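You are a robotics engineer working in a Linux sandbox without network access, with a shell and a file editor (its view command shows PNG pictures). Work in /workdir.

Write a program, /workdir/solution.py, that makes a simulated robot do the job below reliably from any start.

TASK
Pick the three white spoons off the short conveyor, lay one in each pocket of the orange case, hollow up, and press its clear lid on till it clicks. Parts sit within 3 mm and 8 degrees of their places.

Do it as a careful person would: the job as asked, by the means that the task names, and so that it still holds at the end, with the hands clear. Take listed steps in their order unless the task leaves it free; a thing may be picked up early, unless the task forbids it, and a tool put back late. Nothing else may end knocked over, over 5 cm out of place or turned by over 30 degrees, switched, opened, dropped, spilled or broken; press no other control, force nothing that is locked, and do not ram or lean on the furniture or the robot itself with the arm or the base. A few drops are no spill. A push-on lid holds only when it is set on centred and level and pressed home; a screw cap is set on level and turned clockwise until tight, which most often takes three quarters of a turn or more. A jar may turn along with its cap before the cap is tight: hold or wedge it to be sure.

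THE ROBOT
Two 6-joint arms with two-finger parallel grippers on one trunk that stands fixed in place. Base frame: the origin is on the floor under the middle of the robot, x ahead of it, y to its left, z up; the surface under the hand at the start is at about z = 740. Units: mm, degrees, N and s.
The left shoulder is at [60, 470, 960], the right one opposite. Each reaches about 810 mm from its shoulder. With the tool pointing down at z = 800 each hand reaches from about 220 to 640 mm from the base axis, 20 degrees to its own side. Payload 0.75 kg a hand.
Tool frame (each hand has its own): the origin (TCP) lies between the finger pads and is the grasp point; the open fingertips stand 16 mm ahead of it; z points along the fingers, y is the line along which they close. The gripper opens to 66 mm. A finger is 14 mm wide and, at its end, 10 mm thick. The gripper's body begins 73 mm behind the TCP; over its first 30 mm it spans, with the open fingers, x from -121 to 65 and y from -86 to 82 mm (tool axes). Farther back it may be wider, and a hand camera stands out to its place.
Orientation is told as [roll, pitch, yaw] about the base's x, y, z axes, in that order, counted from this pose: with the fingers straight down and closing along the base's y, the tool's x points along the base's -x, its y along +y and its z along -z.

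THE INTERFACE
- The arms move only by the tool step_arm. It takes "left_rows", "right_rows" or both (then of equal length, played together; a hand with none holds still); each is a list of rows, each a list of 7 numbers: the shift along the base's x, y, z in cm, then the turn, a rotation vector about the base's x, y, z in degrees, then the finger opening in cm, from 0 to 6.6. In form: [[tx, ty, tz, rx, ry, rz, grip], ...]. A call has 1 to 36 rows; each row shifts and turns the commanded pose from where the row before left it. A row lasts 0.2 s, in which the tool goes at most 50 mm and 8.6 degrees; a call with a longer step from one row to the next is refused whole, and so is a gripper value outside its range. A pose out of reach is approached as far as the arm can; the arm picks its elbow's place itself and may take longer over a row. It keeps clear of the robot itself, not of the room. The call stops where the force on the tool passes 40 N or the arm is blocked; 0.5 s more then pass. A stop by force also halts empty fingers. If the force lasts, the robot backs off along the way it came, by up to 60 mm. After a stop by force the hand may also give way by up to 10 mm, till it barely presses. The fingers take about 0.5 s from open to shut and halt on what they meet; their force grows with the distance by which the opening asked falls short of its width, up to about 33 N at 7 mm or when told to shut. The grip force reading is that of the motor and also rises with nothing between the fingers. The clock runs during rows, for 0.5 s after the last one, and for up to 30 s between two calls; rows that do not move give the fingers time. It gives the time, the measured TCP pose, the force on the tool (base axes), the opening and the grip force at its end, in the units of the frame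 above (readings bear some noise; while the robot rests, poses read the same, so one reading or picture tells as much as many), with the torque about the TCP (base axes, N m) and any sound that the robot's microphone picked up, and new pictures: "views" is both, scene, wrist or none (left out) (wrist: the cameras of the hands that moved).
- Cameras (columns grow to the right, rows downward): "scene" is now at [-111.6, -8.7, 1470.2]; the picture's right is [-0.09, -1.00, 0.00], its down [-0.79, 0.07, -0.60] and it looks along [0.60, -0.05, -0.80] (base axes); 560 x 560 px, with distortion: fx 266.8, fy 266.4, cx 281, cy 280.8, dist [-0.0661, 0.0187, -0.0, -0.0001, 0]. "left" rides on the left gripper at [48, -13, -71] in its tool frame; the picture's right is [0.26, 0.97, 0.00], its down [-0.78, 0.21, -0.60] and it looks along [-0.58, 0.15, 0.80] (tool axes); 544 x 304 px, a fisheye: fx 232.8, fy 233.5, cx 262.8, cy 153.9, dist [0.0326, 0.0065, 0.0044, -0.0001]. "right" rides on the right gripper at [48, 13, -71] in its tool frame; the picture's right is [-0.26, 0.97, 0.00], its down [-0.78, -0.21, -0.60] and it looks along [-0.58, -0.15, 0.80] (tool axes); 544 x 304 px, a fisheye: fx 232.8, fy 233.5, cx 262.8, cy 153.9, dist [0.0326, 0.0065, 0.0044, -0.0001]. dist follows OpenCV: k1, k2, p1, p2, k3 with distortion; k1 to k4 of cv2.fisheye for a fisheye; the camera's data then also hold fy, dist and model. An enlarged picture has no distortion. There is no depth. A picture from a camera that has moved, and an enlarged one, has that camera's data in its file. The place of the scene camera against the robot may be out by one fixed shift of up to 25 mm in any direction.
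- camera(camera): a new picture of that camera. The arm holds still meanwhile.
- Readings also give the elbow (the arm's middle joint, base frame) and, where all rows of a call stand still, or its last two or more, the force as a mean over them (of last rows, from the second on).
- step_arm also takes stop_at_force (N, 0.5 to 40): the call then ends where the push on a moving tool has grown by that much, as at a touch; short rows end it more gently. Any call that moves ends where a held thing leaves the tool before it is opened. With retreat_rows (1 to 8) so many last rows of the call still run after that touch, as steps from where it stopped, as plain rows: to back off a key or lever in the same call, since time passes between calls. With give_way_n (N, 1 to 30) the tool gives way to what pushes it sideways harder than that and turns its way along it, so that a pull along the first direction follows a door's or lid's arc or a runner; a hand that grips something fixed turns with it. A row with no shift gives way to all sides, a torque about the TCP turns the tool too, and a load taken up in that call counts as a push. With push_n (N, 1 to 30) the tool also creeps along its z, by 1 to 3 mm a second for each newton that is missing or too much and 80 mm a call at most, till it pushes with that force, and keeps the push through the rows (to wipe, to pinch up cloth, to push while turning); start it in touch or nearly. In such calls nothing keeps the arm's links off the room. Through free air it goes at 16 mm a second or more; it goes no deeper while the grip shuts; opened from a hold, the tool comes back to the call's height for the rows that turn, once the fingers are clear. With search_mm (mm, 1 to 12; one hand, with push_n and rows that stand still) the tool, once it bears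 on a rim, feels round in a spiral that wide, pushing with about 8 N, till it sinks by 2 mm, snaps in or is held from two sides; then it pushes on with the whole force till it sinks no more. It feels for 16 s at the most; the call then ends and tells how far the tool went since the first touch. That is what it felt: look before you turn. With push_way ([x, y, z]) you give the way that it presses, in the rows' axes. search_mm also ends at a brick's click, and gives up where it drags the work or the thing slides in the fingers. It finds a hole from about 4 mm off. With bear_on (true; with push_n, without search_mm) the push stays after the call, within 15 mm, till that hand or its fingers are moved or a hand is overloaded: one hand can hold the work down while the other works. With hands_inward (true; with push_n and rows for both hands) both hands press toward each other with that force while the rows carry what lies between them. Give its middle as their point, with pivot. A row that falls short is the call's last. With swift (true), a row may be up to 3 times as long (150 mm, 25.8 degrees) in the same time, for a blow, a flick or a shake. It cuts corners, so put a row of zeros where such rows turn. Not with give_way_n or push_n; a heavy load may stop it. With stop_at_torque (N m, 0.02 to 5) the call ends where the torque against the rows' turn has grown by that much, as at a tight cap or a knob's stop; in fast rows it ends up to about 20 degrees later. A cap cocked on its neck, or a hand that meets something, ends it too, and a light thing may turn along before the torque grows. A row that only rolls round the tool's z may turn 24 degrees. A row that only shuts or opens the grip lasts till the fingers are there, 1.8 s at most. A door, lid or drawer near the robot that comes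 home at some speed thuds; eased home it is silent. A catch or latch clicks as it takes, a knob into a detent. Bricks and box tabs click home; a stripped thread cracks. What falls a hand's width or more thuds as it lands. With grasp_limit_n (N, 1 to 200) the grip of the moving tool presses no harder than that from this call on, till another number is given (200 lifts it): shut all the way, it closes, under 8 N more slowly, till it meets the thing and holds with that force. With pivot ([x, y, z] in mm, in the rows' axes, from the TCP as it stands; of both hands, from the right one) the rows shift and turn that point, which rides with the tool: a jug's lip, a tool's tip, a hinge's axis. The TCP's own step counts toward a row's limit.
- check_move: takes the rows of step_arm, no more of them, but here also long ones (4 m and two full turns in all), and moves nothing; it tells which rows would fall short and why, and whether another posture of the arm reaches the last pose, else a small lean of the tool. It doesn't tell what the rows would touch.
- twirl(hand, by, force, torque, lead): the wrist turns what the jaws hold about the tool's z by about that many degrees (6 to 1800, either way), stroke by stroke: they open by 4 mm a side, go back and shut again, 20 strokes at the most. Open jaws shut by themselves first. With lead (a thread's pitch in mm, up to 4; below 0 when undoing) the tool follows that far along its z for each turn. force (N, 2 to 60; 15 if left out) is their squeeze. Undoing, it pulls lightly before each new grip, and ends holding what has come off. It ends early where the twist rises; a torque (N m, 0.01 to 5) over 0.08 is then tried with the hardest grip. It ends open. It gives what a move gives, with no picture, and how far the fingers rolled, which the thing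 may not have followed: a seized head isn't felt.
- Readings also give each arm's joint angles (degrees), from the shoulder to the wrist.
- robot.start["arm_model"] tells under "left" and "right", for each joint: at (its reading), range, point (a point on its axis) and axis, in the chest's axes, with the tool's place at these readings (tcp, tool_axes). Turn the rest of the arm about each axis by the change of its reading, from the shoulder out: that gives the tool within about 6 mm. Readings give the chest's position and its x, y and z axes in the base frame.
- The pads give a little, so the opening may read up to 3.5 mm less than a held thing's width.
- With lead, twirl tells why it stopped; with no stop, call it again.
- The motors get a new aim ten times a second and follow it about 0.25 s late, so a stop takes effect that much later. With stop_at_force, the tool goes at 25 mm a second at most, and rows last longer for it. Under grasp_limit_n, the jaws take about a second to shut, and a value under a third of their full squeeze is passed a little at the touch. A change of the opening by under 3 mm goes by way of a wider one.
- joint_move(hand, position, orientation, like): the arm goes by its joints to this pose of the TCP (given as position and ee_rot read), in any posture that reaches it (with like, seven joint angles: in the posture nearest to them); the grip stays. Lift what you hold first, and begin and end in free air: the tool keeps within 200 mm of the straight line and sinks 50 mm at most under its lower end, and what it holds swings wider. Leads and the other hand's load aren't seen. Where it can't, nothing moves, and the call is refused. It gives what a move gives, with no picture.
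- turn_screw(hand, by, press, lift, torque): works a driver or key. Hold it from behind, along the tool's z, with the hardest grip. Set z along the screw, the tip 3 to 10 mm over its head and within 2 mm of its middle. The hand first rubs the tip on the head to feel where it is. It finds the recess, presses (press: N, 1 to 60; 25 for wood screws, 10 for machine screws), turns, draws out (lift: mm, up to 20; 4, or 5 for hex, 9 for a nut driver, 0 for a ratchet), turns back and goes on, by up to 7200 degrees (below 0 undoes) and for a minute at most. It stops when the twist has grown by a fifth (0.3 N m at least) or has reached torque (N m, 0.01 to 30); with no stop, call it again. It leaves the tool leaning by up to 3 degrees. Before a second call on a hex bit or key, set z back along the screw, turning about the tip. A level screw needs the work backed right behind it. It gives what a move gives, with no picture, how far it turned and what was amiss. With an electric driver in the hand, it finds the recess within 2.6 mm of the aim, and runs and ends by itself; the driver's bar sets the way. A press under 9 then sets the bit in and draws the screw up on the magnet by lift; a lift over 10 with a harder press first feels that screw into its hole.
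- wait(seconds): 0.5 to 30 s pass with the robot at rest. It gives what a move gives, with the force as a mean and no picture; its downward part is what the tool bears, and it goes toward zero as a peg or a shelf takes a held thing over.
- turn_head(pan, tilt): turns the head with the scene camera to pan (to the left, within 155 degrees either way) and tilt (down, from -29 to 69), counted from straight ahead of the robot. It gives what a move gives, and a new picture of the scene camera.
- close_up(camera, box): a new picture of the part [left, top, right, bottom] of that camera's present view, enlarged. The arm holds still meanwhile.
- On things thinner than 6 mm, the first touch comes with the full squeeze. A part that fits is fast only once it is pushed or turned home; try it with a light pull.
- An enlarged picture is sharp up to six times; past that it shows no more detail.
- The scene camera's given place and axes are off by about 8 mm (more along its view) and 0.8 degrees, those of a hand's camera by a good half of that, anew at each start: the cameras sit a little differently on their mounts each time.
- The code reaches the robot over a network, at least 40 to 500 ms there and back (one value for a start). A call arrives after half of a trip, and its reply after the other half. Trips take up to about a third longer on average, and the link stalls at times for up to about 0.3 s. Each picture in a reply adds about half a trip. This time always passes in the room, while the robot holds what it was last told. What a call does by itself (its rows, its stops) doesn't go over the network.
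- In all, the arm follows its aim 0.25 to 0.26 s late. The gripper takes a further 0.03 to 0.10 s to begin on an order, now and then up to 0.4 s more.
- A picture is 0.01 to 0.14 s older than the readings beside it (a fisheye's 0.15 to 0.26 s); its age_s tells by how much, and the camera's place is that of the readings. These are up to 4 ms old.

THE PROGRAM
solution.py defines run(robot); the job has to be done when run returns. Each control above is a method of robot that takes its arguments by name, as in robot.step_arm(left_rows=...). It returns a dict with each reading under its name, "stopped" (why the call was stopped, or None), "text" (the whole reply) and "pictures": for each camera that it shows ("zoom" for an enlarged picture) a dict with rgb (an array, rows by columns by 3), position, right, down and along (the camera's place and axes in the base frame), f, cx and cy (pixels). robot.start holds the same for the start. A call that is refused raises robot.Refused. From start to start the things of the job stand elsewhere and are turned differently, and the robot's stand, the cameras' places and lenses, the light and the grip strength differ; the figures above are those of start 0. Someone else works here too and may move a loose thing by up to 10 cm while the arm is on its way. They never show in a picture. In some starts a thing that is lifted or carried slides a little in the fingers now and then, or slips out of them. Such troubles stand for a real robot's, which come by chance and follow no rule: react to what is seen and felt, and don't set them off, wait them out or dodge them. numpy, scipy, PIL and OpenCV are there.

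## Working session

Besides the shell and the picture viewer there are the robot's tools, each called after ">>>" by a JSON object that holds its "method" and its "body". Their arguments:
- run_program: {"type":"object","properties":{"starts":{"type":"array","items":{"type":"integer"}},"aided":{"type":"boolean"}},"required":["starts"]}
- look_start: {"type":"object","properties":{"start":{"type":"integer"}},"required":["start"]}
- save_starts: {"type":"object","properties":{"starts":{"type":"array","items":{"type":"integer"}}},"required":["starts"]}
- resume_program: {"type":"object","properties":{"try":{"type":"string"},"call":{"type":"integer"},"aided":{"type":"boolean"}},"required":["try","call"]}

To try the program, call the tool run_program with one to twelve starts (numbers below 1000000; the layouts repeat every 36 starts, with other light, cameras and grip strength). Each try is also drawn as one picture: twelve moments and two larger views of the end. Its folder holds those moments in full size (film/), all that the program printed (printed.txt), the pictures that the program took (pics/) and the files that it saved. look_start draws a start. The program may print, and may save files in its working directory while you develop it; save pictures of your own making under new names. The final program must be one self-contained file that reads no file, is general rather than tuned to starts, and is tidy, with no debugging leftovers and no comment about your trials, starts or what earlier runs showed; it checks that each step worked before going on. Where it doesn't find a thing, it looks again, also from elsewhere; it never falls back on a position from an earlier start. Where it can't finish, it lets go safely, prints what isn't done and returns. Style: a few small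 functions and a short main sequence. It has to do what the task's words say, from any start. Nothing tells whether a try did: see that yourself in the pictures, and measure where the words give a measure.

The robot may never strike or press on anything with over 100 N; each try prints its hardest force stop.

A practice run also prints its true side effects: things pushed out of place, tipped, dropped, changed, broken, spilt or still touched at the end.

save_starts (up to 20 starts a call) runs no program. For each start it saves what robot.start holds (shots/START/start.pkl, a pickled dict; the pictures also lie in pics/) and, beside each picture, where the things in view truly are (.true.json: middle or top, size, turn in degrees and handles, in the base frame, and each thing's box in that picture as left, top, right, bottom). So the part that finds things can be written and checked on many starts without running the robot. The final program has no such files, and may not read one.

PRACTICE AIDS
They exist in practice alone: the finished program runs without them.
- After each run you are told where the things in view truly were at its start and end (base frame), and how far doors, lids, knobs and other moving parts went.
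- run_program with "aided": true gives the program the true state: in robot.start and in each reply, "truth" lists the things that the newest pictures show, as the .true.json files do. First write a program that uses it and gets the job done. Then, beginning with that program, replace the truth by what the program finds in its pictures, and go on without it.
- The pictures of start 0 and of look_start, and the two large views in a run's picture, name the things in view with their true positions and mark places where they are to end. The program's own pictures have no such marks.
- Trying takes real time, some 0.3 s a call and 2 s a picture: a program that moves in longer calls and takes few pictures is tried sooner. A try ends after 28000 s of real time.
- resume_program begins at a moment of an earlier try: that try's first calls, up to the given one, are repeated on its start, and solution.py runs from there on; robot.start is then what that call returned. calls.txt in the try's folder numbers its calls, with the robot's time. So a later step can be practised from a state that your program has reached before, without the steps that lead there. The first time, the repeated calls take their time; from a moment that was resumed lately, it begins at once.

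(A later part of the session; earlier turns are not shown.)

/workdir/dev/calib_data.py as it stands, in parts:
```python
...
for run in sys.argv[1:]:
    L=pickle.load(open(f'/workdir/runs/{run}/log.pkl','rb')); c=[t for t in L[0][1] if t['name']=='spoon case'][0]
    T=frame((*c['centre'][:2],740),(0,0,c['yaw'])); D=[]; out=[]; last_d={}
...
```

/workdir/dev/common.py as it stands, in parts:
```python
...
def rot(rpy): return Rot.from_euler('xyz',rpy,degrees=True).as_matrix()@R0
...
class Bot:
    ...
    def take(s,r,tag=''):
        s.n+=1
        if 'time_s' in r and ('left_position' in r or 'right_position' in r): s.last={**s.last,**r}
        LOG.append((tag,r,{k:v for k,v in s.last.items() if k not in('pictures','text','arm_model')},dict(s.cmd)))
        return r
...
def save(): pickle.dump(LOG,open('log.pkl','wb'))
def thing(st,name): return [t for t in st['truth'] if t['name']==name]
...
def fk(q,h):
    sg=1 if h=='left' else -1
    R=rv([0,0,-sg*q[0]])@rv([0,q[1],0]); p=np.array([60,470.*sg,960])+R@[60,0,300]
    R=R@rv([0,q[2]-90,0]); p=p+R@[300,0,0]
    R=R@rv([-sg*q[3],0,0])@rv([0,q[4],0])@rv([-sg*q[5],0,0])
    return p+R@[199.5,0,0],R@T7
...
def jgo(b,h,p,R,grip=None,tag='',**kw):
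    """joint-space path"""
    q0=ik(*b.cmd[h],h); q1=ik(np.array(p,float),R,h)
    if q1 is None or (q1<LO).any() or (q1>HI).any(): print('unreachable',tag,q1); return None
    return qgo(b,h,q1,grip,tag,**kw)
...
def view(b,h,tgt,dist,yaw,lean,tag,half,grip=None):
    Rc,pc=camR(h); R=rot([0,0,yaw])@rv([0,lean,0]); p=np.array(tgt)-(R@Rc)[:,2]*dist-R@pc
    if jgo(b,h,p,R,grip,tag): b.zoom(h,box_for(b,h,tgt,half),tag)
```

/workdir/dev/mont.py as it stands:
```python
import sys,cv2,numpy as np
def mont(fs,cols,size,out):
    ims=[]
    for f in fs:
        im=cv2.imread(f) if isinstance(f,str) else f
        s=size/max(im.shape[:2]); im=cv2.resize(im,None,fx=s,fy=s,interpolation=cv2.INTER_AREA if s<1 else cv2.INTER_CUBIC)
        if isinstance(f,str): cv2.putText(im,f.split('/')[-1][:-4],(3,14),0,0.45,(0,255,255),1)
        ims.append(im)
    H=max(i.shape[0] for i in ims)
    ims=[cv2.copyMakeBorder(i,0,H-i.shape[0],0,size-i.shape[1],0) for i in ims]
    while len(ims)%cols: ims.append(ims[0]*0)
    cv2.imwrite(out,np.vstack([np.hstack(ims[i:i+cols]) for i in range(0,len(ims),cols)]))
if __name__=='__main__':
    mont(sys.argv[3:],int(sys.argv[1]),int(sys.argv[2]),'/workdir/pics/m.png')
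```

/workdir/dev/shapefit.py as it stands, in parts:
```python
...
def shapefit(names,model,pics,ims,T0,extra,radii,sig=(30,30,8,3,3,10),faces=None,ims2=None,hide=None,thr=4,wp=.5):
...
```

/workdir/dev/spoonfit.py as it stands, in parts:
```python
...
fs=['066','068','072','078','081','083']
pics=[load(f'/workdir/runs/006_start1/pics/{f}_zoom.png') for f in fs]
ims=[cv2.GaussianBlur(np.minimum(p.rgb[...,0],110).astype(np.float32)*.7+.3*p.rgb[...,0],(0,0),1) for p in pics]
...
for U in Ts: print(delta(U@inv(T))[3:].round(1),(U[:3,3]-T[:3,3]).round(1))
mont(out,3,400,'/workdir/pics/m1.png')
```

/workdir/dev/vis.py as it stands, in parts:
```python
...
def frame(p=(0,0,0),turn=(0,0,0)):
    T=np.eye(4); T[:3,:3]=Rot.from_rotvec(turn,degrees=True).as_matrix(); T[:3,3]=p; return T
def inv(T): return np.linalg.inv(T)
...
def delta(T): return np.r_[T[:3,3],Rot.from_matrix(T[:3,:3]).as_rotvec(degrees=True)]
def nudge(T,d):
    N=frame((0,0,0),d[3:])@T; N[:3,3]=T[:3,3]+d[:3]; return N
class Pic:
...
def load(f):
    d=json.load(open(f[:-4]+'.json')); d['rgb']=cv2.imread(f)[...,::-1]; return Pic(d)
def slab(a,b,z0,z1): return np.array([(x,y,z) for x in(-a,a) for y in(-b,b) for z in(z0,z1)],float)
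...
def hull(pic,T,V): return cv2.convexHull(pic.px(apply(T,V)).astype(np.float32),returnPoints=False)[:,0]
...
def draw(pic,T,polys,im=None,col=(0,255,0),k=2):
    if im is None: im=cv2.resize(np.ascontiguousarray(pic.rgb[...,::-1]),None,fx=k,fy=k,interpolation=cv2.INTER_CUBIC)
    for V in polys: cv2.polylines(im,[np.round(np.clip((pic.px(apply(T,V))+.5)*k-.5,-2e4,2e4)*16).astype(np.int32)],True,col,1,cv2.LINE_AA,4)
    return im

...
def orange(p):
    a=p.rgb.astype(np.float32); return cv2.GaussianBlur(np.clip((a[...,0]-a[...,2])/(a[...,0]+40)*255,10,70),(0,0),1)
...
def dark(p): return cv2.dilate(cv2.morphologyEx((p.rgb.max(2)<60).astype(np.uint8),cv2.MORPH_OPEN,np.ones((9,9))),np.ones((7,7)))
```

>>> {"method": "run_program", "body": {"starts": [1]}}

```text
start 1: the program crashed; ended at 40 s after 17 calls; force stops 0; side effects: none; picture: runs/008_start1/film.png
truly, at the start (base frame, mm): spoon case middle [325.0, 54.0, 750.0], turned 75.0 degrees; long spoon middle [504.0, 137.0, 814.0], turned -62.0 degrees; long spoon middle [481.0, -85.0, 814.0], turned 162.0 degrees; long spoon middle [519.0, -179.0, 814.0], turned 132.0 degrees; case lid middle [341.0, -258.0, 757.0], turned 95.0 degrees; long scorched spoon middle [500.0, -300.0, 814.0], turned -160.0 degrees; long scorched spoon middle [505.0, -5.0, 814.0], turned 38.0 degrees
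truly, at the end (base frame, mm): spoon case middle [325.0, 54.0, 750.0], turned 75.0 degrees; long spoon middle [504.0, 137.0, 814.0], turned -62.0 degrees; long spoon middle [481.0, -85.0, 814.0], turned 162.0 degrees; long spoon middle [519.0, -179.0, 814.0], turned 132.0 degrees; case lid middle [341.0, -258.0, 757.0], turned 95.0 degrees; long scorched spoon middle [505.0, -5.0, 814.0], turned 38.0 degrees; long scorched spoon middle [500.0, -300.0, 814.0], turned -160.0 degrees
-1.0, 0.0, 1.4] [0.01, 0.07, 0.01]
j0 from -1 dq [-0.44 -0.77  1.04  0.43 -0.43 -0.27] dp [-0.2  3.7  1.4] F [1.4, -1.4, 1.7] [0.03, 0.12, 0.04]
j1 from 1  dq [-0.3   0.23  1.41  0.36 -0.81 -0.12] dp [-2.   4.4 -8.9] F [5.9, -6.1, -1.8] [0.01, -0.04, -0.05]
j1 from -1 dq [-0.23 -1.27  1.46  0.19 -0.7  -0.08] dp [-1.4  3.6  3.5] F [-2.1, 2.1, 1.8] [0.0, -0.04, 0.06]
j2 from 1  dq [-0.15 -1.13  1.67  0.31 -0.42  0.05] dp [-3.6  4.6  1.3] F [-5.7, 6.8, -0.6] [-0.05, -0.1, -0.05]
j2 from -1 dq [-0.18 -1.05  0.72  0.24 -0.4   0.04] dp [-0.2  1.4  5.3] F [1.2, -0.3, 0.6] [0.02, -0.02, -0.01]
j3 from 1  dq [-0.16 -0.83  1.02  0.26 -0.63  0.06] dp [-1.   1.9  2. ] F [-1.4, 1.8, 2.2] [-0.05, -0.01, 0.09]
j3 from -1 dq [-0.18 -0.79  0.98  0.34 -0.57 -0.09] dp [-1.1  1.9  1.8] F [-0.6, -0.1, 0.4] [0.02, -0.03, 0.03]
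j4 from 1  dq [-0.16 -0.82  1.07  0.23 -0.2  -0.12] dp [-2.1  3.3  1.6] F [-3.2, 4.4, 0.1] [0.04, 0.12, -0.02]
j4 from -1 dq [-0.17 -0.76  1.22  0.25 -1.04 -0.15] dp [-0.7  1.7  0.4] F [1.9, -2.4, 1.3] [-0.03, -0.09, -0.02]
j5 from 1  dq [-0.17 -0.81  1.34  0.31 -0.41  0.13] dp [-2.6  3.7  0.2] F [-3.7, 3.1, -0.2] [-0.1, -0.02, 0.07]
j5 from -1 dq [-0.17 -0.71  1.19  0.37 -0.57 -0.58] dp [-2.   2.6  0.1] F [0.0, 0.4, 0.9] [0.02, 0.08, -0.07]
dither1    dq [-0.04 -0.21  1.27  0.27 -0.44 -0.32] dp [-3.5  3.2 -4.5] F [-0.2, 2.0, -1.3] [-0.02, -0.06, -0.05]
dither-1   dq [-0.12 -0.3   1.08  0.25 -0.44 -0.1 ] dp [-2.2  2.9 -2.8] F [-0.5, -0.9, 0.5] [-0.03, 0.01, -0.03]
Traceback (most recent call last):
  File "solution.py", line 106, in run
    qrows(b,h,[q0+A*k*(-1)**i for i,k in enumerate(np.linspace(1,.2,8)) for _ in range(2)]+[q0],quiet=True); show(f'dither{amp*s}')
    ~~~~~^^^^^^^^^^^^^^^^^^^^^^^^^^^^^^^^^^^^^^^^^^^^^^^^^^^^^^^^^^^^^^^^^^^^^^^^^^^^^^^^^^^^^^^^^^^^^^^^^^
  File "solution.py", line 76, in qrows
    for i in range(0,len(rows),36): r=b.take(b.r.step_arm(**{h+'_rows':rows[i:i+36]},**kw),tag)
                                             ~~~~~~~~~~~~^^^^^^^^^^^^^^^^^^^^^^^^^^^^^^^^^
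Refused: row 3 steps farther than a row can; nothing moved
```

```bash
cd /workdir; cat runs/008_start1/printed.txt | head -22
```

```text
q0 [49.1 30.2 77.1 -0.  72.6 49.1]
arrive     dq [ 0.04 -0.94  0.66  0.33 -0.24 -0.06] dp [-2.1  0.2  4.7] F [-0.8, -0.4, 2.1] [0.08, 0.01, 0.05]
wait3      dq [ 0.06 -0.88  0.71  0.26 -0.27 -0.02] dp [-2.2  0.4  4. ] F [-1.5, 0.6, 1.0] [0.04, -0.02, 0.05]
j0 from 1  dq [ 0.2  -0.78  0.81  0.27 -0.33 -0.08] dp [-3.4 -0.1  2.6] F [-1.0, 0.0, 1.4] [0.01, 0.07, 0.01]
j0 from -1 dq [-0.44 -0.77  1.04  0.43 -0.43 -0.27] dp [-0.2  3.7  1.4] F [1.4, -1.4, 1.7] [0.03, 0.12, 0.04]
j1 from 1  dq [-0.3   0.23  1.41  0.36 -0.81 -0.12] dp [-2.   4.4 -8.9] F [5.9, -6.1, -1.8] [0.01, -0.04, -0.05]
j1 from -1 dq [-0.23 -1.27  1.46  0.19 -0.7  -0.08] dp [-1.4  3.6  3.5] F [-2.1, 2.1, 1.8] [0.0, -0.04, 0.06]
j2 from 1  dq [-0.15 -1.13  1.67  0.31 -0.42  0.05] dp [-3.6  4.6  1.3] F [-5.7, 6.8, -0.6] [-0.05, -0.1, -0.05]
j2 from -1 dq [-0.18 -1.05  0.72  0.24 -0.4   0.04] dp [-0.2  1.4  5.3] F [1.2, -0.3, 0.6] [0.02, -0.02, -0.01]
j3 from 1  dq [-0.16 -0.83  1.02  0.26 -0.63  0.06] dp [-1.   1.9  2. ] F [-1.4, 1.8, 2.2] [-0.05, -0.01, 0.09]
j3 from -1 dq [-0.18 -0.79  0.98  0.34 -0.57 -0.09] dp [-1.1  1.9  1.8] F [-0.6, -0.1, 0.4] [0.02, -0.03, 0.03]
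j4 from 1  dq [-0.16 -0.82  1.07  0.23 -0.2  -0.12] dp [-2.1  3.3  1.6] F [-3.2, 4.4, 0.1] [0.04, 0.12, -0.02]
j4 from -1 dq [-0.17 -0.76  1.22  0.25 -1.04 -0.15] dp [-0.7  1.7  0.4] F [1.9, -2.4, 1.3] [-0.03, -0.09, -0.02]
j5 from 1  dq [-0.17 -0.81  1.34  0.31 -0.41  0.13] dp [-2.6  3.7  0.2] F [-3.7, 3.1, -0.2] [-0.1, -0.02, 0.07]
j5 from -1 dq [-0.17 -0.71  1.19  0.37 -0.57 -0.58] dp [-2.   2.6  0.1] F [0.0, 0.4, 0.9] [0.02, 0.08, -0.07]
dither1    dq [-0.04 -0.21  1.27  0.27 -0.44 -0.32] dp [-3.5  3.2 -4.5] F [-0.2, 2.0, -1.3] [-0.02, -0.06, -0.05]
dither-1   dq [-0.12 -0.3   1.08  0.25 -0.44 -0.1 ] dp [-2.2  2.9 -2.8] F [-0.5, -0.9, 0.5] [-0.03, 0.01, -0.03]
Traceback (most recent call last):
```

```bash
cd /workdir/dev; cat > cal.py <<'EOF'
import pickle,sys,os
from vis import *
from common import fk,ik,rot
from scipy.optimize import least_squares
def FK(q,h):
    p,R=fk(q,h); T=np.eye(4); T[:3,:3]=R; T[:3,3]=p; return T
def solve(run,h):
    D=[d for d in pickle.load(open(f'/workdir/runs/{run}/D.pkl','rb')) if d['h']==h and d['sc']>.7]
    def res(x):
        out=[]
        for d in D:
            q=d['q']; V=FK(q+x[:6],h)@inv(FK(q,h))@d['H']@frame(x[6:9],x[9:12])@inv(d['H'])@d['V']; T=nudge(d['T'],[x[12],x[13],0,0,0,x[14]])
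            out.append(np.r_[V[:3,3]-T[:3,3],delta(V@inv(T))[3:]]/[1,1,1,.3,.3,.3])
        return np.r_[np.ravel(out),x[:12]/[3,.3,.3,3,3,3,6,6,8,.5,.5,.5],x[12:]/.4]
    return least_squares(res,np.zeros(15),loss='soft_l1').x[:12]
def true_pic(r,last,X):
    p=Pic(r['pictures']['zoom']); h=min(('left','right'),key=lambda h:np.linalg.norm(p.T[:3,3]-last[h+'_position']))
    H=np.eye(4); H[:3,:3]=rot(last[h+'_ee_rot']); H[:3,3]=last[h+'_position']; q=np.delete(last[h+'_joint angles'],2); x=X[h]
    p.H=FK(q+x[:6],h)@inv(FK(q,h))@H; p.mount=frame(x[6:9],x[9:12])@inv(H)@p.T; p.T=p.H@p.mount; p.h=h; p.w=last[h+'_gripper_width']
    return p
if __name__=='__main__':
    X={s:{h:solve(f'007_start{s}',h) for h in('left','right')} for s in(1,19,15)}
    pickle.dump(X,open('X.pkl','wb'))
    for s in X:
        for h in X[s]: print(s,h,X[s][h].round(2))
EOF
OMP_NUM_THREADS=1 python3 cal.py
cat > fingfit3.py <<'EOF'
from shapefit import *
from cal import *
X=pickle.load(open('X.pkl','rb')); pics=[]; grp=[]
for run,s in(('006_start1',1),('007_start1',1),('007_start19',19),('007_start15',15)):
    for tag,r,last,cmd in pickle.load(open(f'/workdir/runs/{run}/log.pkl','rb')):
        if tag.startswith('fing') and 'zoom' in r['pictures']:
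            p=true_pic(r,last,X[s]); p.T=p.mount
            if p.w>10: pics.append(p); grp.append((s,p.h))
names=dict(xa=8,xb=-2,th=1.7,yi=0,xa2=17,xb2=-19,yi2=4.6,yi3=4.6,yo2=22,yo3=17,zt=16)
def model(g,k):
    z=g['zt'];V=np.array([(g['xa'],g['yi'],z),(g['xb'],g['yi'],z),(g['xa'],g['yi']+g['th'],z),(g['xb'],g['yi']+g['th'],z),(g['xa2'],g['yi2'],-30),(g['xb2'],g['yi3'],-30),(g['xa2'],g['yo2'],-30),(g['xb2'],g['yo3'],-30)])+[0,pics[k].w/2,0]
    return [V,V*[1,-1,1]]
ims=[cv2.GaussianBlur(-p.rgb.mean(2).astype(np.float32),(0,0),1) for p in pics]
first=[grp.index(g) for g in grp]
def extra(g,d): return np.concatenate([(d[k]-d[first[k]])*[3,3,3,5,5,5] for k in range(len(pics)) if k!=first[k] for _ in range(6)])
g,Ts,out=shapefit(names,model,pics,ims,[np.eye(4)]*len(pics),extra,(15,10,8,6,6,4,3,3),sig=(1,1,1,.2,.2,.2),thr=15,wp=.1)
for T,gg in zip(Ts,grp): print(gg,delta(T).round(2))
EOF
OMP_NUM_THREADS=1 python3 fingfit3.py &
cat > lidfit.py <<'EOF'
from shapefit import *
from cal import *
X=pickle.load(open('X.pkl','rb'))
pics=[true_pic(r,last,X[1]) for tag,r,last,cmd in pickle.load(open('/workdir/runs/006_start1/log.pkl','rb')) if tag=='lid' and 'zoom' in r['pictures']][:5]
T=frame((341,-258,740),(0,0,95))
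def rbox(a,b,z0,z1,r,rb=0):
    V=[]
    for z,i in((z0,r*rb),(z0+r*rb+.01,0),(z1-r,0),(z1-.3*r,.3*r),(z1,r)):
        for sx in(-1,1):
            for sy in(-1,1): V+=[(sx*(a-i),sy*(b-r),z),(sx*(a-r),sy*(b-i),z),(sx*(a-.3*r-.7*i),sy*(b-.3*r-.7*i),z)]
    return np.array(V)
names=dict(a=20,b=8,z0=14,z1=34,r=2,rb=.5)
g,Ts,out=shapefit(names,lambda g,k:[rbox(**g)],pics,[orange(p) for p in pics],[T]*5,lambda g,d:[],(8,6,4,3,3),sig=(.5,.5,.3,.1,.1,.2),wp=.2)
for U in Ts: print((U[:3,3]-T[:3,3]).round(1),delta(U@inv(T))[3:].round(1))
names=dict(a=95.5,b=45.5,z0=0,z1=12)
g,Ts,out2=shapefit(names,lambda g,k:[slab(**g)],pics,[cv2.GaussianBlur(p.rgb.mean(2).astype(np.float32),(0,0),1) for p in pics],Ts,lambda g,d:[],(8,6,4,3,3),sig=(.5,.5,.3,.1,.1,.2),wp=.2,thr=2,hide=[dark(p) for p in pics])
for U in Ts: print((U[:3,3]-T[:3,3]).round(1),delta(U@inv(T))[3:].round(1))
mont([np.maximum(a,b) for a,b in zip(out,out2)][::2]+[out2[3]],2,700,'/workdir/pics/m.png')
EOF
OMP_NUM_THREADS=1 python3 lidfit.py; wait
```

```text
1 left [ 2.1   0.22  0.04 -4.89 -1.41  0.7   0.5  -1.42 -3.94  0.02  0.2  -0.01]
1 right [ 0.22 -0.02 -0.25  1.76 -1.94 -3.54 -0.87 -3.17  4.92 -0.42 -0.21 -0.06]
19 left [-0.13  0.01 -0.23 -1.06  1.43  1.84 -5.01  3.4   5.44 -0.09  0.12 -0.04]
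19 right [ -1.26   0.04   0.04   1.28   2.65  -4.32   6.53  -2.85 -14.47   0.15
  -0.29  -0.07]
15 left [ 0.75 -0.15  0.01 -0.63 -0.83 -1.26  1.39 -3.29 -3.07  0.19  0.31  0.03]
15 right [-0.42  0.03  0.19  1.22 -0.27  0.56  0.39 -0.55  0.2  -0.05  0.14  0.02]
{'a': 21.28, 'b': 7.82, 'z0': 20.14, 'z1': 41.56, 'r': 2.78, 'rb': 1.66} 0.12079990737901619
[-0.1  5.2 -0.1] [-0.  -0.   1.3]
[0.2 5.4 0. ] [-0.  0.  0.]
[ 3.7 -0.1 -0. ] [0.  0.  1.2]
[0.4 1.1 0.1] [-0.   0.   1.3]
[9.6 4.6 0. ] [0. 0. 1.]
{'a': 90.98, 'b': 43.26, 'z0': 9.36, 'z1': 22.21} 0.16759842068963515
[ 0.2  5.5 -0. ] [-0.   1.4  1.6]
[3.7 6.2 1.3] [-0.   0.   1.2]
[ 3.6 -0.  -0.1] [-0.2 -0.   1.2]
[0.3 0.7 0.1] [-0.1 -0.   1.3]
[15.4  5.2  0. ] [ 0. -0.  1.]
{'xa': 7.9, 'xb': -2.06, 'th': 1.7, 'yi': 0.03, 'xa2': 17.12, 'xb2': -19.2, 'yi2': 4.6, 'yi3': 4.78, 'yo2': 22.94, 'yo3': 16.77, 'zt': 17.34} 0.09382375899081571
(1, 'left') [-0.52 -0.35  0.05  0.01 -0.    0.36]
(1, 'left') [-0.48 -0.25  0.06  0.02  0.02  0.34]
(1, 'left') [-0.45 -0.24  0.03  0.02 -0.01  0.34]
(1, 'left') [-0.59 -0.1   0.09 -0.02 -0.01  0.43]
(1, 'right') [ 0.76  1.33 -2.82 -0.04 -0.04 -0.33]
(1, 'right') [ 0.86  1.16 -2.88 -0.06 -0.05 -0.3 ]
(1, 'right') [ 0.61  1.38 -2.95 -0.03 -0.03 -0.34]
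(1, 'right') [ 0.56  1.49 -2.83  0.   -0.04 -0.4 ]
(1, 'left') [-0.6   0.44  0.08 -0.   -0.01  0.37]
(1, 'right') [ 0.47  1.32 -2.52 -0.05 -0.03 -0.33]
(19, 'left') [-0.01 -0.55 -1.36  0.02  0.05  0.32]
(19, 'right') [-0.92  0.73 -0.49 -0.11  0.   -0.15]
(15, 'left') [ 3.12 -2.36 -9.07 -0.44  0.04 -1.81]
(15, 'right') [  3.37   1.62 -10.49   0.61   0.06   1.51]
```

View /workdir/pics/m.png

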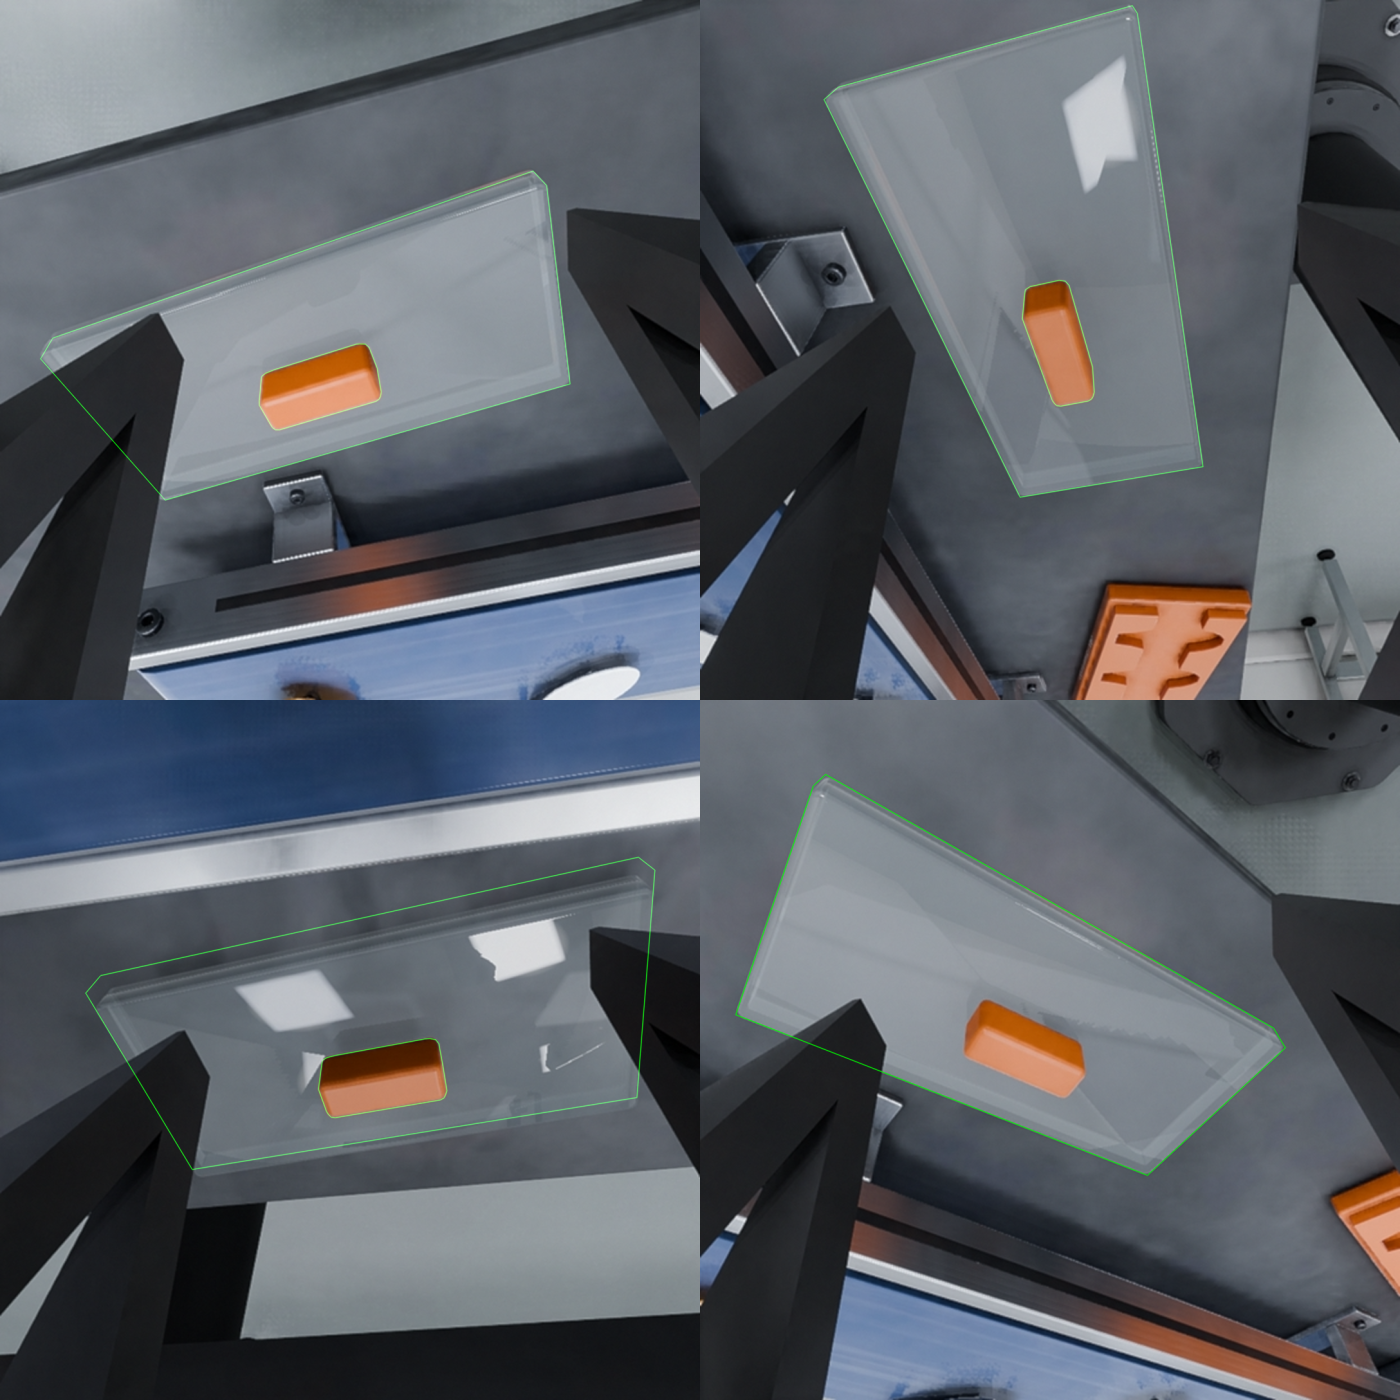

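```bash
cd /workdir/dev; cat >> fingfit3.py <<'EOF'
mont([draw(pics[k],np.eye(4),[V[hull(pics[k],np.eye(4),V)] for V in model(g,k)],out[k],(0,0,255)) for k in(10,11,12,13)],4,450,'/workdir/pics/m.png')
for k in(8,9,10,11,12,13): print(pics[k].f,pics[k].c,pics[k].w,pics[k].T[:3].round(2).tolist())
EOF
OMP_NUM_THREADS=1 python3 fingfit3.py | tail -6; python3 -c "
import pickle,numpy as np
from common import rot
for s in range(36):
    d=pickle.load(open(f'/workdir/shots/{s}/start.pkl','rb'))
    o=[]
    for h in('left','right'):
        p=d['pictures'][h]; R=rot(d[h+'_ee_rot']); o+=[((p['position']-d[h+'_position'])@R).round(0),(p['along']@R).round(2),p['f'],p['cx'],p['cy'],p['rgb'].shape[:2]]
    print(s,*o,d['pictures']['scene']['f'])
" | head -16
```

```text
315.9 [271.4 271.6] 66.0 [[0.26, -0.78, -0.58, 47.62], [0.97, 0.2, 0.15, -13.84], [-0.0, -0.6, 0.8, -73.62]]
315.9 [271.4 271.6] 66.1 [[-0.26, -0.77, -0.58, 47.63], [0.97, -0.21, -0.15, 10.28], [-0.01, -0.6, 0.8, -65.94]]
315.9 [271.4 271.6] 65.7 [[0.26, -0.78, -0.57, 42.81], [0.97, 0.2, 0.16, -10.53], [-0.0, -0.6, 0.8, -65.3]]
315.9 [271.4 271.6] 66.2 [[-0.25, -0.77, -0.58, 52.22], [0.97, -0.2, -0.15, 9.97], [0.0, -0.6, 0.8, -81.34]]
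315.9 [271.4 271.6] 65.8 [[0.26, -0.78, -0.57, 50.08], [0.97, 0.21, 0.15, -14.92], [0.0, -0.59, 0.81, -74.86]]
315.9 [271.4 271.6] 65.8 [[-0.25, -0.78, -0.58, 48.89], [0.97, -0.2, -0.15, 10.43], [0.0, -0.59, 0.8, -71.5]]
0 [ 49. -13. -71.] [-0.58  0.15  0.8 ] 232.8 262.8 153.9 (304, 544) [ 47.  12. -71.] [-0.58 -0.15  0.8 ] 232.8 262.8 153.9 (304, 544) 266.8
1 [ 47. -13. -71.] [-0.58  0.15  0.8 ] 232.8 262.8 153.9 (304, 544) [ 49.  14. -71.] [-0.58 -0.15  0.8 ] 232.8 262.8 153.9 (304, 544) 291.5
2 [ 47. -12. -71.] [-0.58  0.15  0.8 ] 232.8 262.8 153.9 (304, 544) [ 50.  13. -71.] [-0.58 -0.15  0.8 ] 232.8 262.8 153.9 (304, 544) 254.5
3 [ 48. -12. -70.] [-0.58  0.16  0.8 ] 232.8 262.8 153.9 (304, 544) [ 48.  11. -71.] [-0.58 -0.15  0.8 ] 232.8 262.8 153.9 (304, 544) 295.6
4 [ 47. -13. -69.] [-0.58  0.15  0.8 ] 232.8 262.8 153.9 (304, 544) [ 47.  13. -71.] [-0.58 -0.15  0.8 ] 232.8 262.8 153.9 (304, 544) 280.2
5 [ 49. -13. -71.] [-0.58  0.15  0.8 ] 232.8 262.8 153.9 (304, 544) [ 47.  12. -71.] [-0.58 -0.15  0.8 ] 232.8 262.8 153.9 (304, 544) 300.3
6 [ 48. -14. -71.] [-0.58  0.15  0.8 ] 232.8 262.8 153.9 (304, 544) [ 48.  14. -71.] [-0.58 -0.15  0.8 ] 232.8 262.8 153.9 (304, 544) 266.7
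7 [ 47. -14. -71.] [-0.58  0.15  0.8 ] 232.8 262.8 153.9 (304, 544) [ 48.  14. -71.] [-0.58 -0.15  0.8 ] 232.8 262.8 153.9 (304, 544) 225.9
8 [ 49. -12. -71.] [-0.58  0.15  0.8 ] 232.8 262.8 153.9 (304, 544) [ 47.  12. -71.] [-0.58 -0.15  0.8 ] 232.8 262.8 153.9 (304, 544) 253.3
9 [ 47. -12. -71.] [-0.58  0.15  0.8 ] 232.8 262.8 153.9 (304, 544) [ 50.  12. -71.] [-0.58 -0.15  0.8 ] 232.8 262.8 153.9 (304, 544) 279.0
10 [ 48. -14. -71.] [-0.58  0.15  0.8 ] 232.8 262.8 153.9 (304, 544) [ 47.  15. -71.] [-0.58 -0.15  0.8 ] 232.8 262.8 153.9 (304, 544) 250.9
11 [ 49. -13. -71.] [-0.58  0.15  0.8 ] 232.8 262.8 153.9 (304, 544) [ 47.  13. -71.] [-0.58 -0.15  0.8 ] 232.8 262.8 153.9 (304, 544) 237.2
12 [ 48. -11. -71.] [-0.57  0.16  0.8 ] 232.8 262.8 153.9 (304, 544) [ 49.  11. -71.] [-0.58 -0.15  0.8 ] 232.8 262.8 153.9 (304, 544) 273.2
13 [ 47. -13. -71.] [-0.58  0.15  0.8 ] 232.8 262.8 153.9 (304, 544) [ 49.  14. -71.] [-0.58 -0.15  0.8 ] 232.8 262.8 153.9 (304, 544) 237.0
14 [ 47. -12. -71.] [-0.58  0.15  0.8 ] 232.8 262.8 153.9 (304, 544) [ 49.  12. -71.] [-0.58 -0.15  0.8 ] 232.8 262.8 153.9 (304, 544) 286.7
15 [ 49. -12. -71.] [-0.58  0.15  0.8 ] 232.8 262.8 153.9 (304, 544) [ 48.  11. -71.] [-0.58 -0.15  0.8 ] 232.8 262.8 153.9 (304, 544) 225.6
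```

View /workdir/pics/m.png

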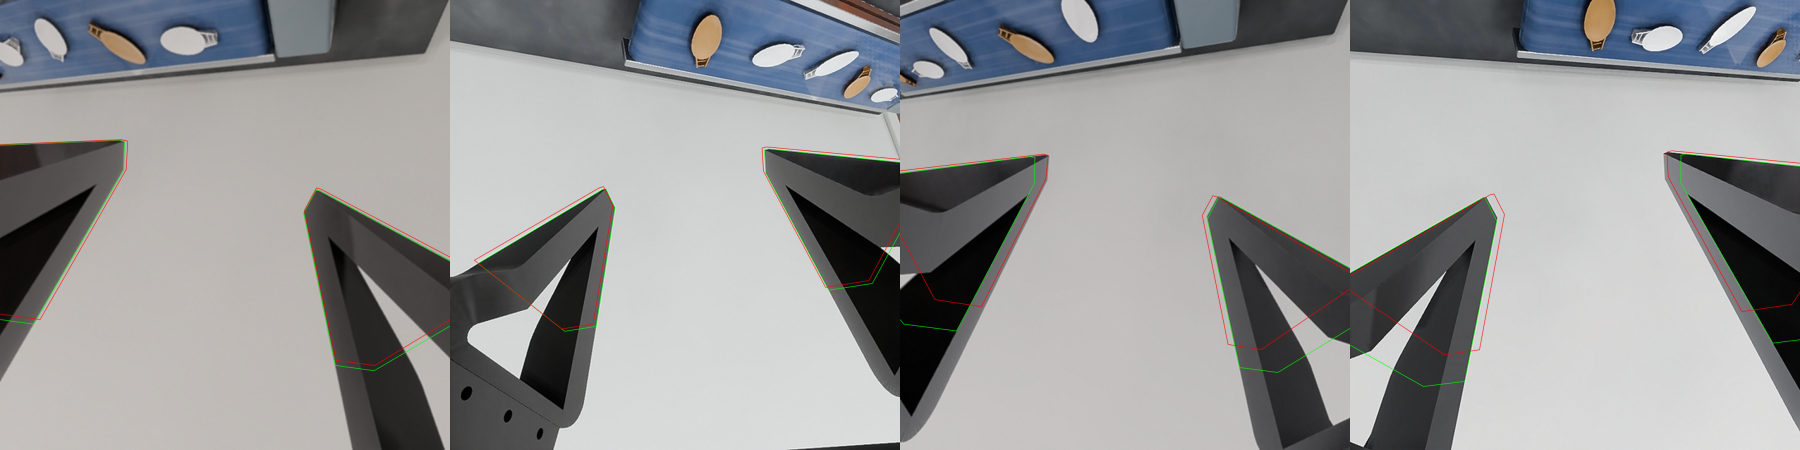

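```bash
cd /workdir; cat > dev/e5.py <<'EOF'
def run(robot):
    b=Bot(robot); st=robot.start
    sp=[t for t in thing(st,'long spoon') if t['tilt']>0][0]; s=np.array(sp['centre']); print(sp)
    jgo(b,'right',[380,-330,1050],rot([0,-45,30]),tag='wall')
    view(b,'left',s,190,0,0,'spoon',75)
    view(b,'left',s,190,-45,-25,'spoon',75)
    view(b,'left',s,200,45,-10,'spoon',75)
    jgo(b,'left',[380,330,1050],rot([0,-45,-30]),tag='wall')
    save()
EOF
cat dev/common.py dev/e5.py > solution.py; cd dev; cat > env.py <<'EOF'
from cal import *
from mont import mont
X=pickle.load(open('X.pkl','rb'))
pics=[true_pic(r,last,X[1]) for tag,r,last,cmd in pickle.load(open('/workdir/runs/007_start1/log.pkl','rb')) if tag in('fing','case')]
pics+=[true_pic(r,last,X[1]) for tag,r,last,cmd in pickle.load(open('/workdir/runs/006_start1/log.pkl','rb')) if tag in('lid','spoon') and 'zoom' in r['pictures']]
# epipolar picture: for edges along y, look at the x-z plane; each view smears its pixels along its rays
out=[]
for y0 in(-40,-250,60):
    xs,zs=np.meshgrid(np.arange(120,700,.5),np.arange(900,700,-.5)); acc=np.zeros(xs.shape); n=acc.copy()
    for p in pics:
        g=cv2.GaussianBlur(p.rgb.astype(np.float32),(0,0),1); m=0
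        for dy in(-8,0,8):
            uv=p.px(np.stack([xs,np.full(xs.shape,y0+dy),zs],-1)).astype(np.float32); m=m+cv2.remap(g,uv[...,0],uv[...,1],cv2.INTER_LINEAR,borderValue=(np.nan,)*3)/3
        e=np.hypot(cv2.Sobel(m,-1,1,0),cv2.Sobel(m,-1,0,1)).max(2); ok=np.isfinite(e)
        acc+=np.where(ok,np.minimum(e/60,1),0); n+=ok
    im=cv2.cvtColor(np.clip(acc/(n+3)*500,0,255).astype(np.uint8),cv2.COLOR_GRAY2BGR)
    for x in range(150,700,50): cv2.putText(im,str(x),((x-120)*2-12,395),0,.4,(0,255,255)); cv2.line(im,((x-120)*2,370),((x-120)*2,380),(0,255,255))
    for z in(740,810,833): cv2.putText(im,str(z),(0,(900-z)*2+4),0,.4,(0,255,255)); im[(900-z)*2,::6]=(0,255,255)
    out.append(im)
cv2.imwrite('/workdir/pics/m1.png',np.vstack(out[:2]))
EOF
python3 env.py
```

```text
(no output)
```

>>> {"method": "run_program", "body": {"starts": [3,30,33], "aided": true}}

```text
start 3: the program ran to its end; ended at 42 s after 11 calls; force stops 0; side effects: none; picture: runs/009_start3/film.png
truly, at the start (base frame, mm): spoon case middle [386.0, 166.0, 750.0], turned -91.0 degrees; long spoon middle [532.0, 363.0, 814.0], turned -51.0 degrees; long spoon middle [544.0, 109.0, 814.0], turned -83.0 degrees; long spoon middle [554.0, 24.0, 814.0], turned 163.0 degrees; case lid middle [373.0, -141.0, 757.0], turned 90.0 degrees; long scorched spoon middle [550.0, -100.0, 814.0], turned -160.0 degrees; long scorched spoon middle [555.0, 195.0, 814.0], turned 38.0 degrees
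truly, at the end (base frame, mm): spoon case middle [386.0, 166.0, 750.0], turned -91.0 degrees; long spoon middle [532.0, 363.0, 814.0], turned -51.0 degrees; long spoon middle [544.0, 109.0, 814.0], turned -83.0 degrees; long spoon middle [554.0, 24.0, 814.0], turned 163.0 degrees; case lid middle [373.0, -141.0, 757.0], turned 90.0 degrees; long scorched spoon middle [555.0, 195.0, 814.0], turned 38.0 degrees; long scorched spoon middle [550.0, -100.0, 814.0], turned -160.0 degrees
{'name': 'long spoon', 'centre': [532.0, 363.0, 814.0], 'size': [68.0, 34.0, 8.0], 'yaw': -51.0, 'tilt': 7, 'foot_top_z': [805.0, 823.0]}
2 wall r t 10.9 q [ 19.3 -27.2 129.3  13.5  34.1 -18.8] lag [-0.83  0.39 -1.22  2.78  1.78 -2.96] err [0.6 1.9 4.1] F [4.5, 1.2, 2.5] w 65.8 
3 spoon l t 15.4 q [16.7 19.5 95.7 -0.  64.8 16.7] lag [-0.02 -0.64  0.08  0.33  0.16 -0.16] err [-0.6 -0.8  4.4] F [0.7, -0.7, 1.3] w 66.1 
5 spoon l t 22.3 q [ -0.9  10.7 121.4  32.6  34.3 -70.9] lag [-0.5   0.63 -0.34  1.2   2.08 -1.25] err [-3.8 -1.9 -2.6] F [7.6, -0.7, -2.3] w 66.1 
8 spoon l t 32.5 q [ 26.7  23.9  90.4 -10.7  62.9  76.3] lag [-0.04 -0.67  1.32 -0.46 -0.45  0.09] err [-3.7  3.6 -0.8] F [-6.9, 3.6, -0.3] w 66.1 
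11 wall l t 42.1 q [ 19.3 -27.2 129.3  13.5  34.1 -18.8] lag [-0.52  0.22 -0.15  2.07  0.66 -1.44] err [-0.7 -1.1 -0.7] F [3.7, -2.3, 1.8] w 66.1

start 30: the program ran to its end; ended at 51 s after 11 calls; force stops 0; side effects: none; picture: runs/009_start30/film.png
truly, at the start (base frame, mm): spoon case middle [389.0, 62.0, 750.0], turned 98.0 degrees; long spoon middle [600.0, 211.0, 814.0], turned 122.0 degrees; long spoon middle [525.0, 1.0, 814.0], turned 121.0 degrees; long spoon middle [518.0, -104.0, 814.0], turned 134.0 degrees; case lid middle [391.0, -218.0, 757.0], turned 74.0 degrees; long scorched spoon middle [550.0, -200.0, 814.0], turned -160.0 degrees; long scorched spoon middle [555.0, 95.0, 814.0], turned 38.0 degrees
truly, at the end (base frame, mm): spoon case middle [389.0, 62.0, 750.0], turned 98.0 degrees; long spoon middle [600.0, 211.0, 814.0], turned 122.0 degrees; long spoon middle [525.0, 1.0, 814.0], turned 121.0 degrees; long spoon middle [518.0, -104.0, 814.0], turned 134.0 degrees; case lid middle [391.0, -218.0, 757.0], turned 74.0 degrees; long scorched spoon middle [550.0, -200.0, 814.0], turned -160.0 degrees; long scorched spoon middle [555.0, 95.0, 814.0], turned 38.0 degrees
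{'name': 'long spoon', 'centre': [600.0, 211.0, 814.0], 'size': [68.0, 34.0, 8.0], 'yaw': 122.0, 'tilt': 10, 'foot_top_z': [804.0, 824.0]}
2 wall r t 10.5 q [ 19.3 -27.2 129.3  13.5  34.1 -18.8] lag [-0.49  0.56 -1.02  2.51  1.42 -2.27] err [0.4 3.2 2.2] F [5.1, 2.9, 2.8] w 66.0 
3 spoon l t 16.1 q [29.9 44.7 52.2  0.  83.1 29.9] lag [ 0.17 -0.42  1.28  0.27 -0.2   0.04] err [-4.9 -0.2 -2.6] F [-8.6, 4.9, -0.8] w 66.0 
5 spoon l t 23.8 q [ 19.9  24.8  98.5  18.1  35.1 -38. ] lag [-0.48  1.19 -0.38  2.4   1.5  -2.43] err [-3.8 -0.6 -8.7] F [7.2, -3.1, -1.1] w 66.0 
8 spoon l t 36.1 q [37.  59.8 25.  -9.9 93.8 81.2] lag [ 0.02 -1.27  3.18 -0.45 -1.49  0.04] err [-1.5  2.8 -3.3] F [-11.0, 9.2, -0.9] w 66.0 
11 wall l t 51.2 q [ 19.3 -27.2 129.3  13.5  34.1 -18.8] lag [-0.72  0.42 -0.8   2.74  1.51 -2.63] err [-0.3 -2.   1.4] F [4.0, -2.5, 1.7] w 66.0

start 33: the program ran to its end; ended at 45 s after 11 calls; force stops 0; side effects: none; picture: runs/009_start33/film.png
truly, at the start (base frame, mm): spoon case middle [391.0, 120.0, 750.0], turned -69.0 degrees; long spoon middle [539.0, 163.0, 814.0], turned -44.0 degrees; long spoon middle [552.0, -125.0, 814.0], turned 161.0 degrees; long spoon middle [545.0, -208.0, 814.0], turned -24.0 degrees; case lid middle [422.0, -170.0, 757.0], turned -62.0 degrees; long scorched spoon middle [555.0, -5.0, 814.0], turned 38.0 degrees
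truly, at the end (base frame, mm): spoon case middle [391.0, 120.0, 750.0], turned -69.0 degrees; long spoon middle [539.0, 163.0, 814.0], turned -44.0 degrees; long spoon middle [552.0, -125.0, 814.0], turned 161.0 degrees; long spoon middle [545.0, -208.0, 814.0], turned -24.0 degrees; case lid middle [422.0, -170.0, 757.0], turned -62.0 degrees; long scorched spoon middle [550.0, -300.0, 814.0], turned -160.0 degrees; door lever middle [722.0, 561.0, 1021.0], turned to -0.0 degrees (shut 0.0, open 40.0); long scorched spoon middle [555.0, -5.0, 814.0], turned 38.0 degrees
truly, parts that move: door lever turns from 0 (shut) to 40 (open) degrees: -0 at the start, -0 to -0 on the way, -0 at the end
{'name': 'long spoon', 'centre': [539.0, 163.0, 814.0], 'size': [68.0, 34.0, 8.0], 'yaw': -44.0, 'tilt': 8, 'foot_top_z': [805.0, 823.0]}
2 wall r t 9.1 q [ 19.3 -27.2 129.3  13.5  34.1 -18.8] lag [-0.04  0.15 -0.11 -1.35  0.12  1.08] err [ 1.1 -2.5 -1. ] F [6.1, 0.7, 1.5] w 66.2 
3 spoon l t 11.6 q [37.7 38.6 63.4  0.  78.  37.7] lag [ 0.17 -0.75  1.01  0.29 -0.23 -0.09] err [-4.  -0.2  1.7] F [-3.6, 3.1, 0.0] w 65.9 
5 spoon l t 18.9 q [ 29.5  19.4 107.7  13.3  29.4 -25.7] lag [-0.16  0.59 -0.55  1.95  1.56 -1.64] err [-3.2 -1.8 -3.2] F [6.8, -4.8, -2.3] w 65.9 
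8 spoon l t 30.4 q [ 44.5  52.   40.  -10.   87.9  89.9] lag [ 0.07 -0.28  0.81 -0.9  -0.02  0.11] err [-0.1  3.4 -0.8] F [-11.6, 12.1, -1.6] w 65.9 
11 wall l t 45.1 q [ 19.3 -27.2 129.3  13.5  34.1 -18.8] lag [-0.45  0.36 -1.39  2.37  1.88 -1.96] err [ 0.1 -3.4  5.1] F [5.1, -2.7, 4.1] w 65.9
```

```bash
cd /workdir; python3 dev/mont.py 5 300 runs/009_start*/pics/*zoom.png
```

```text
(no output)
```

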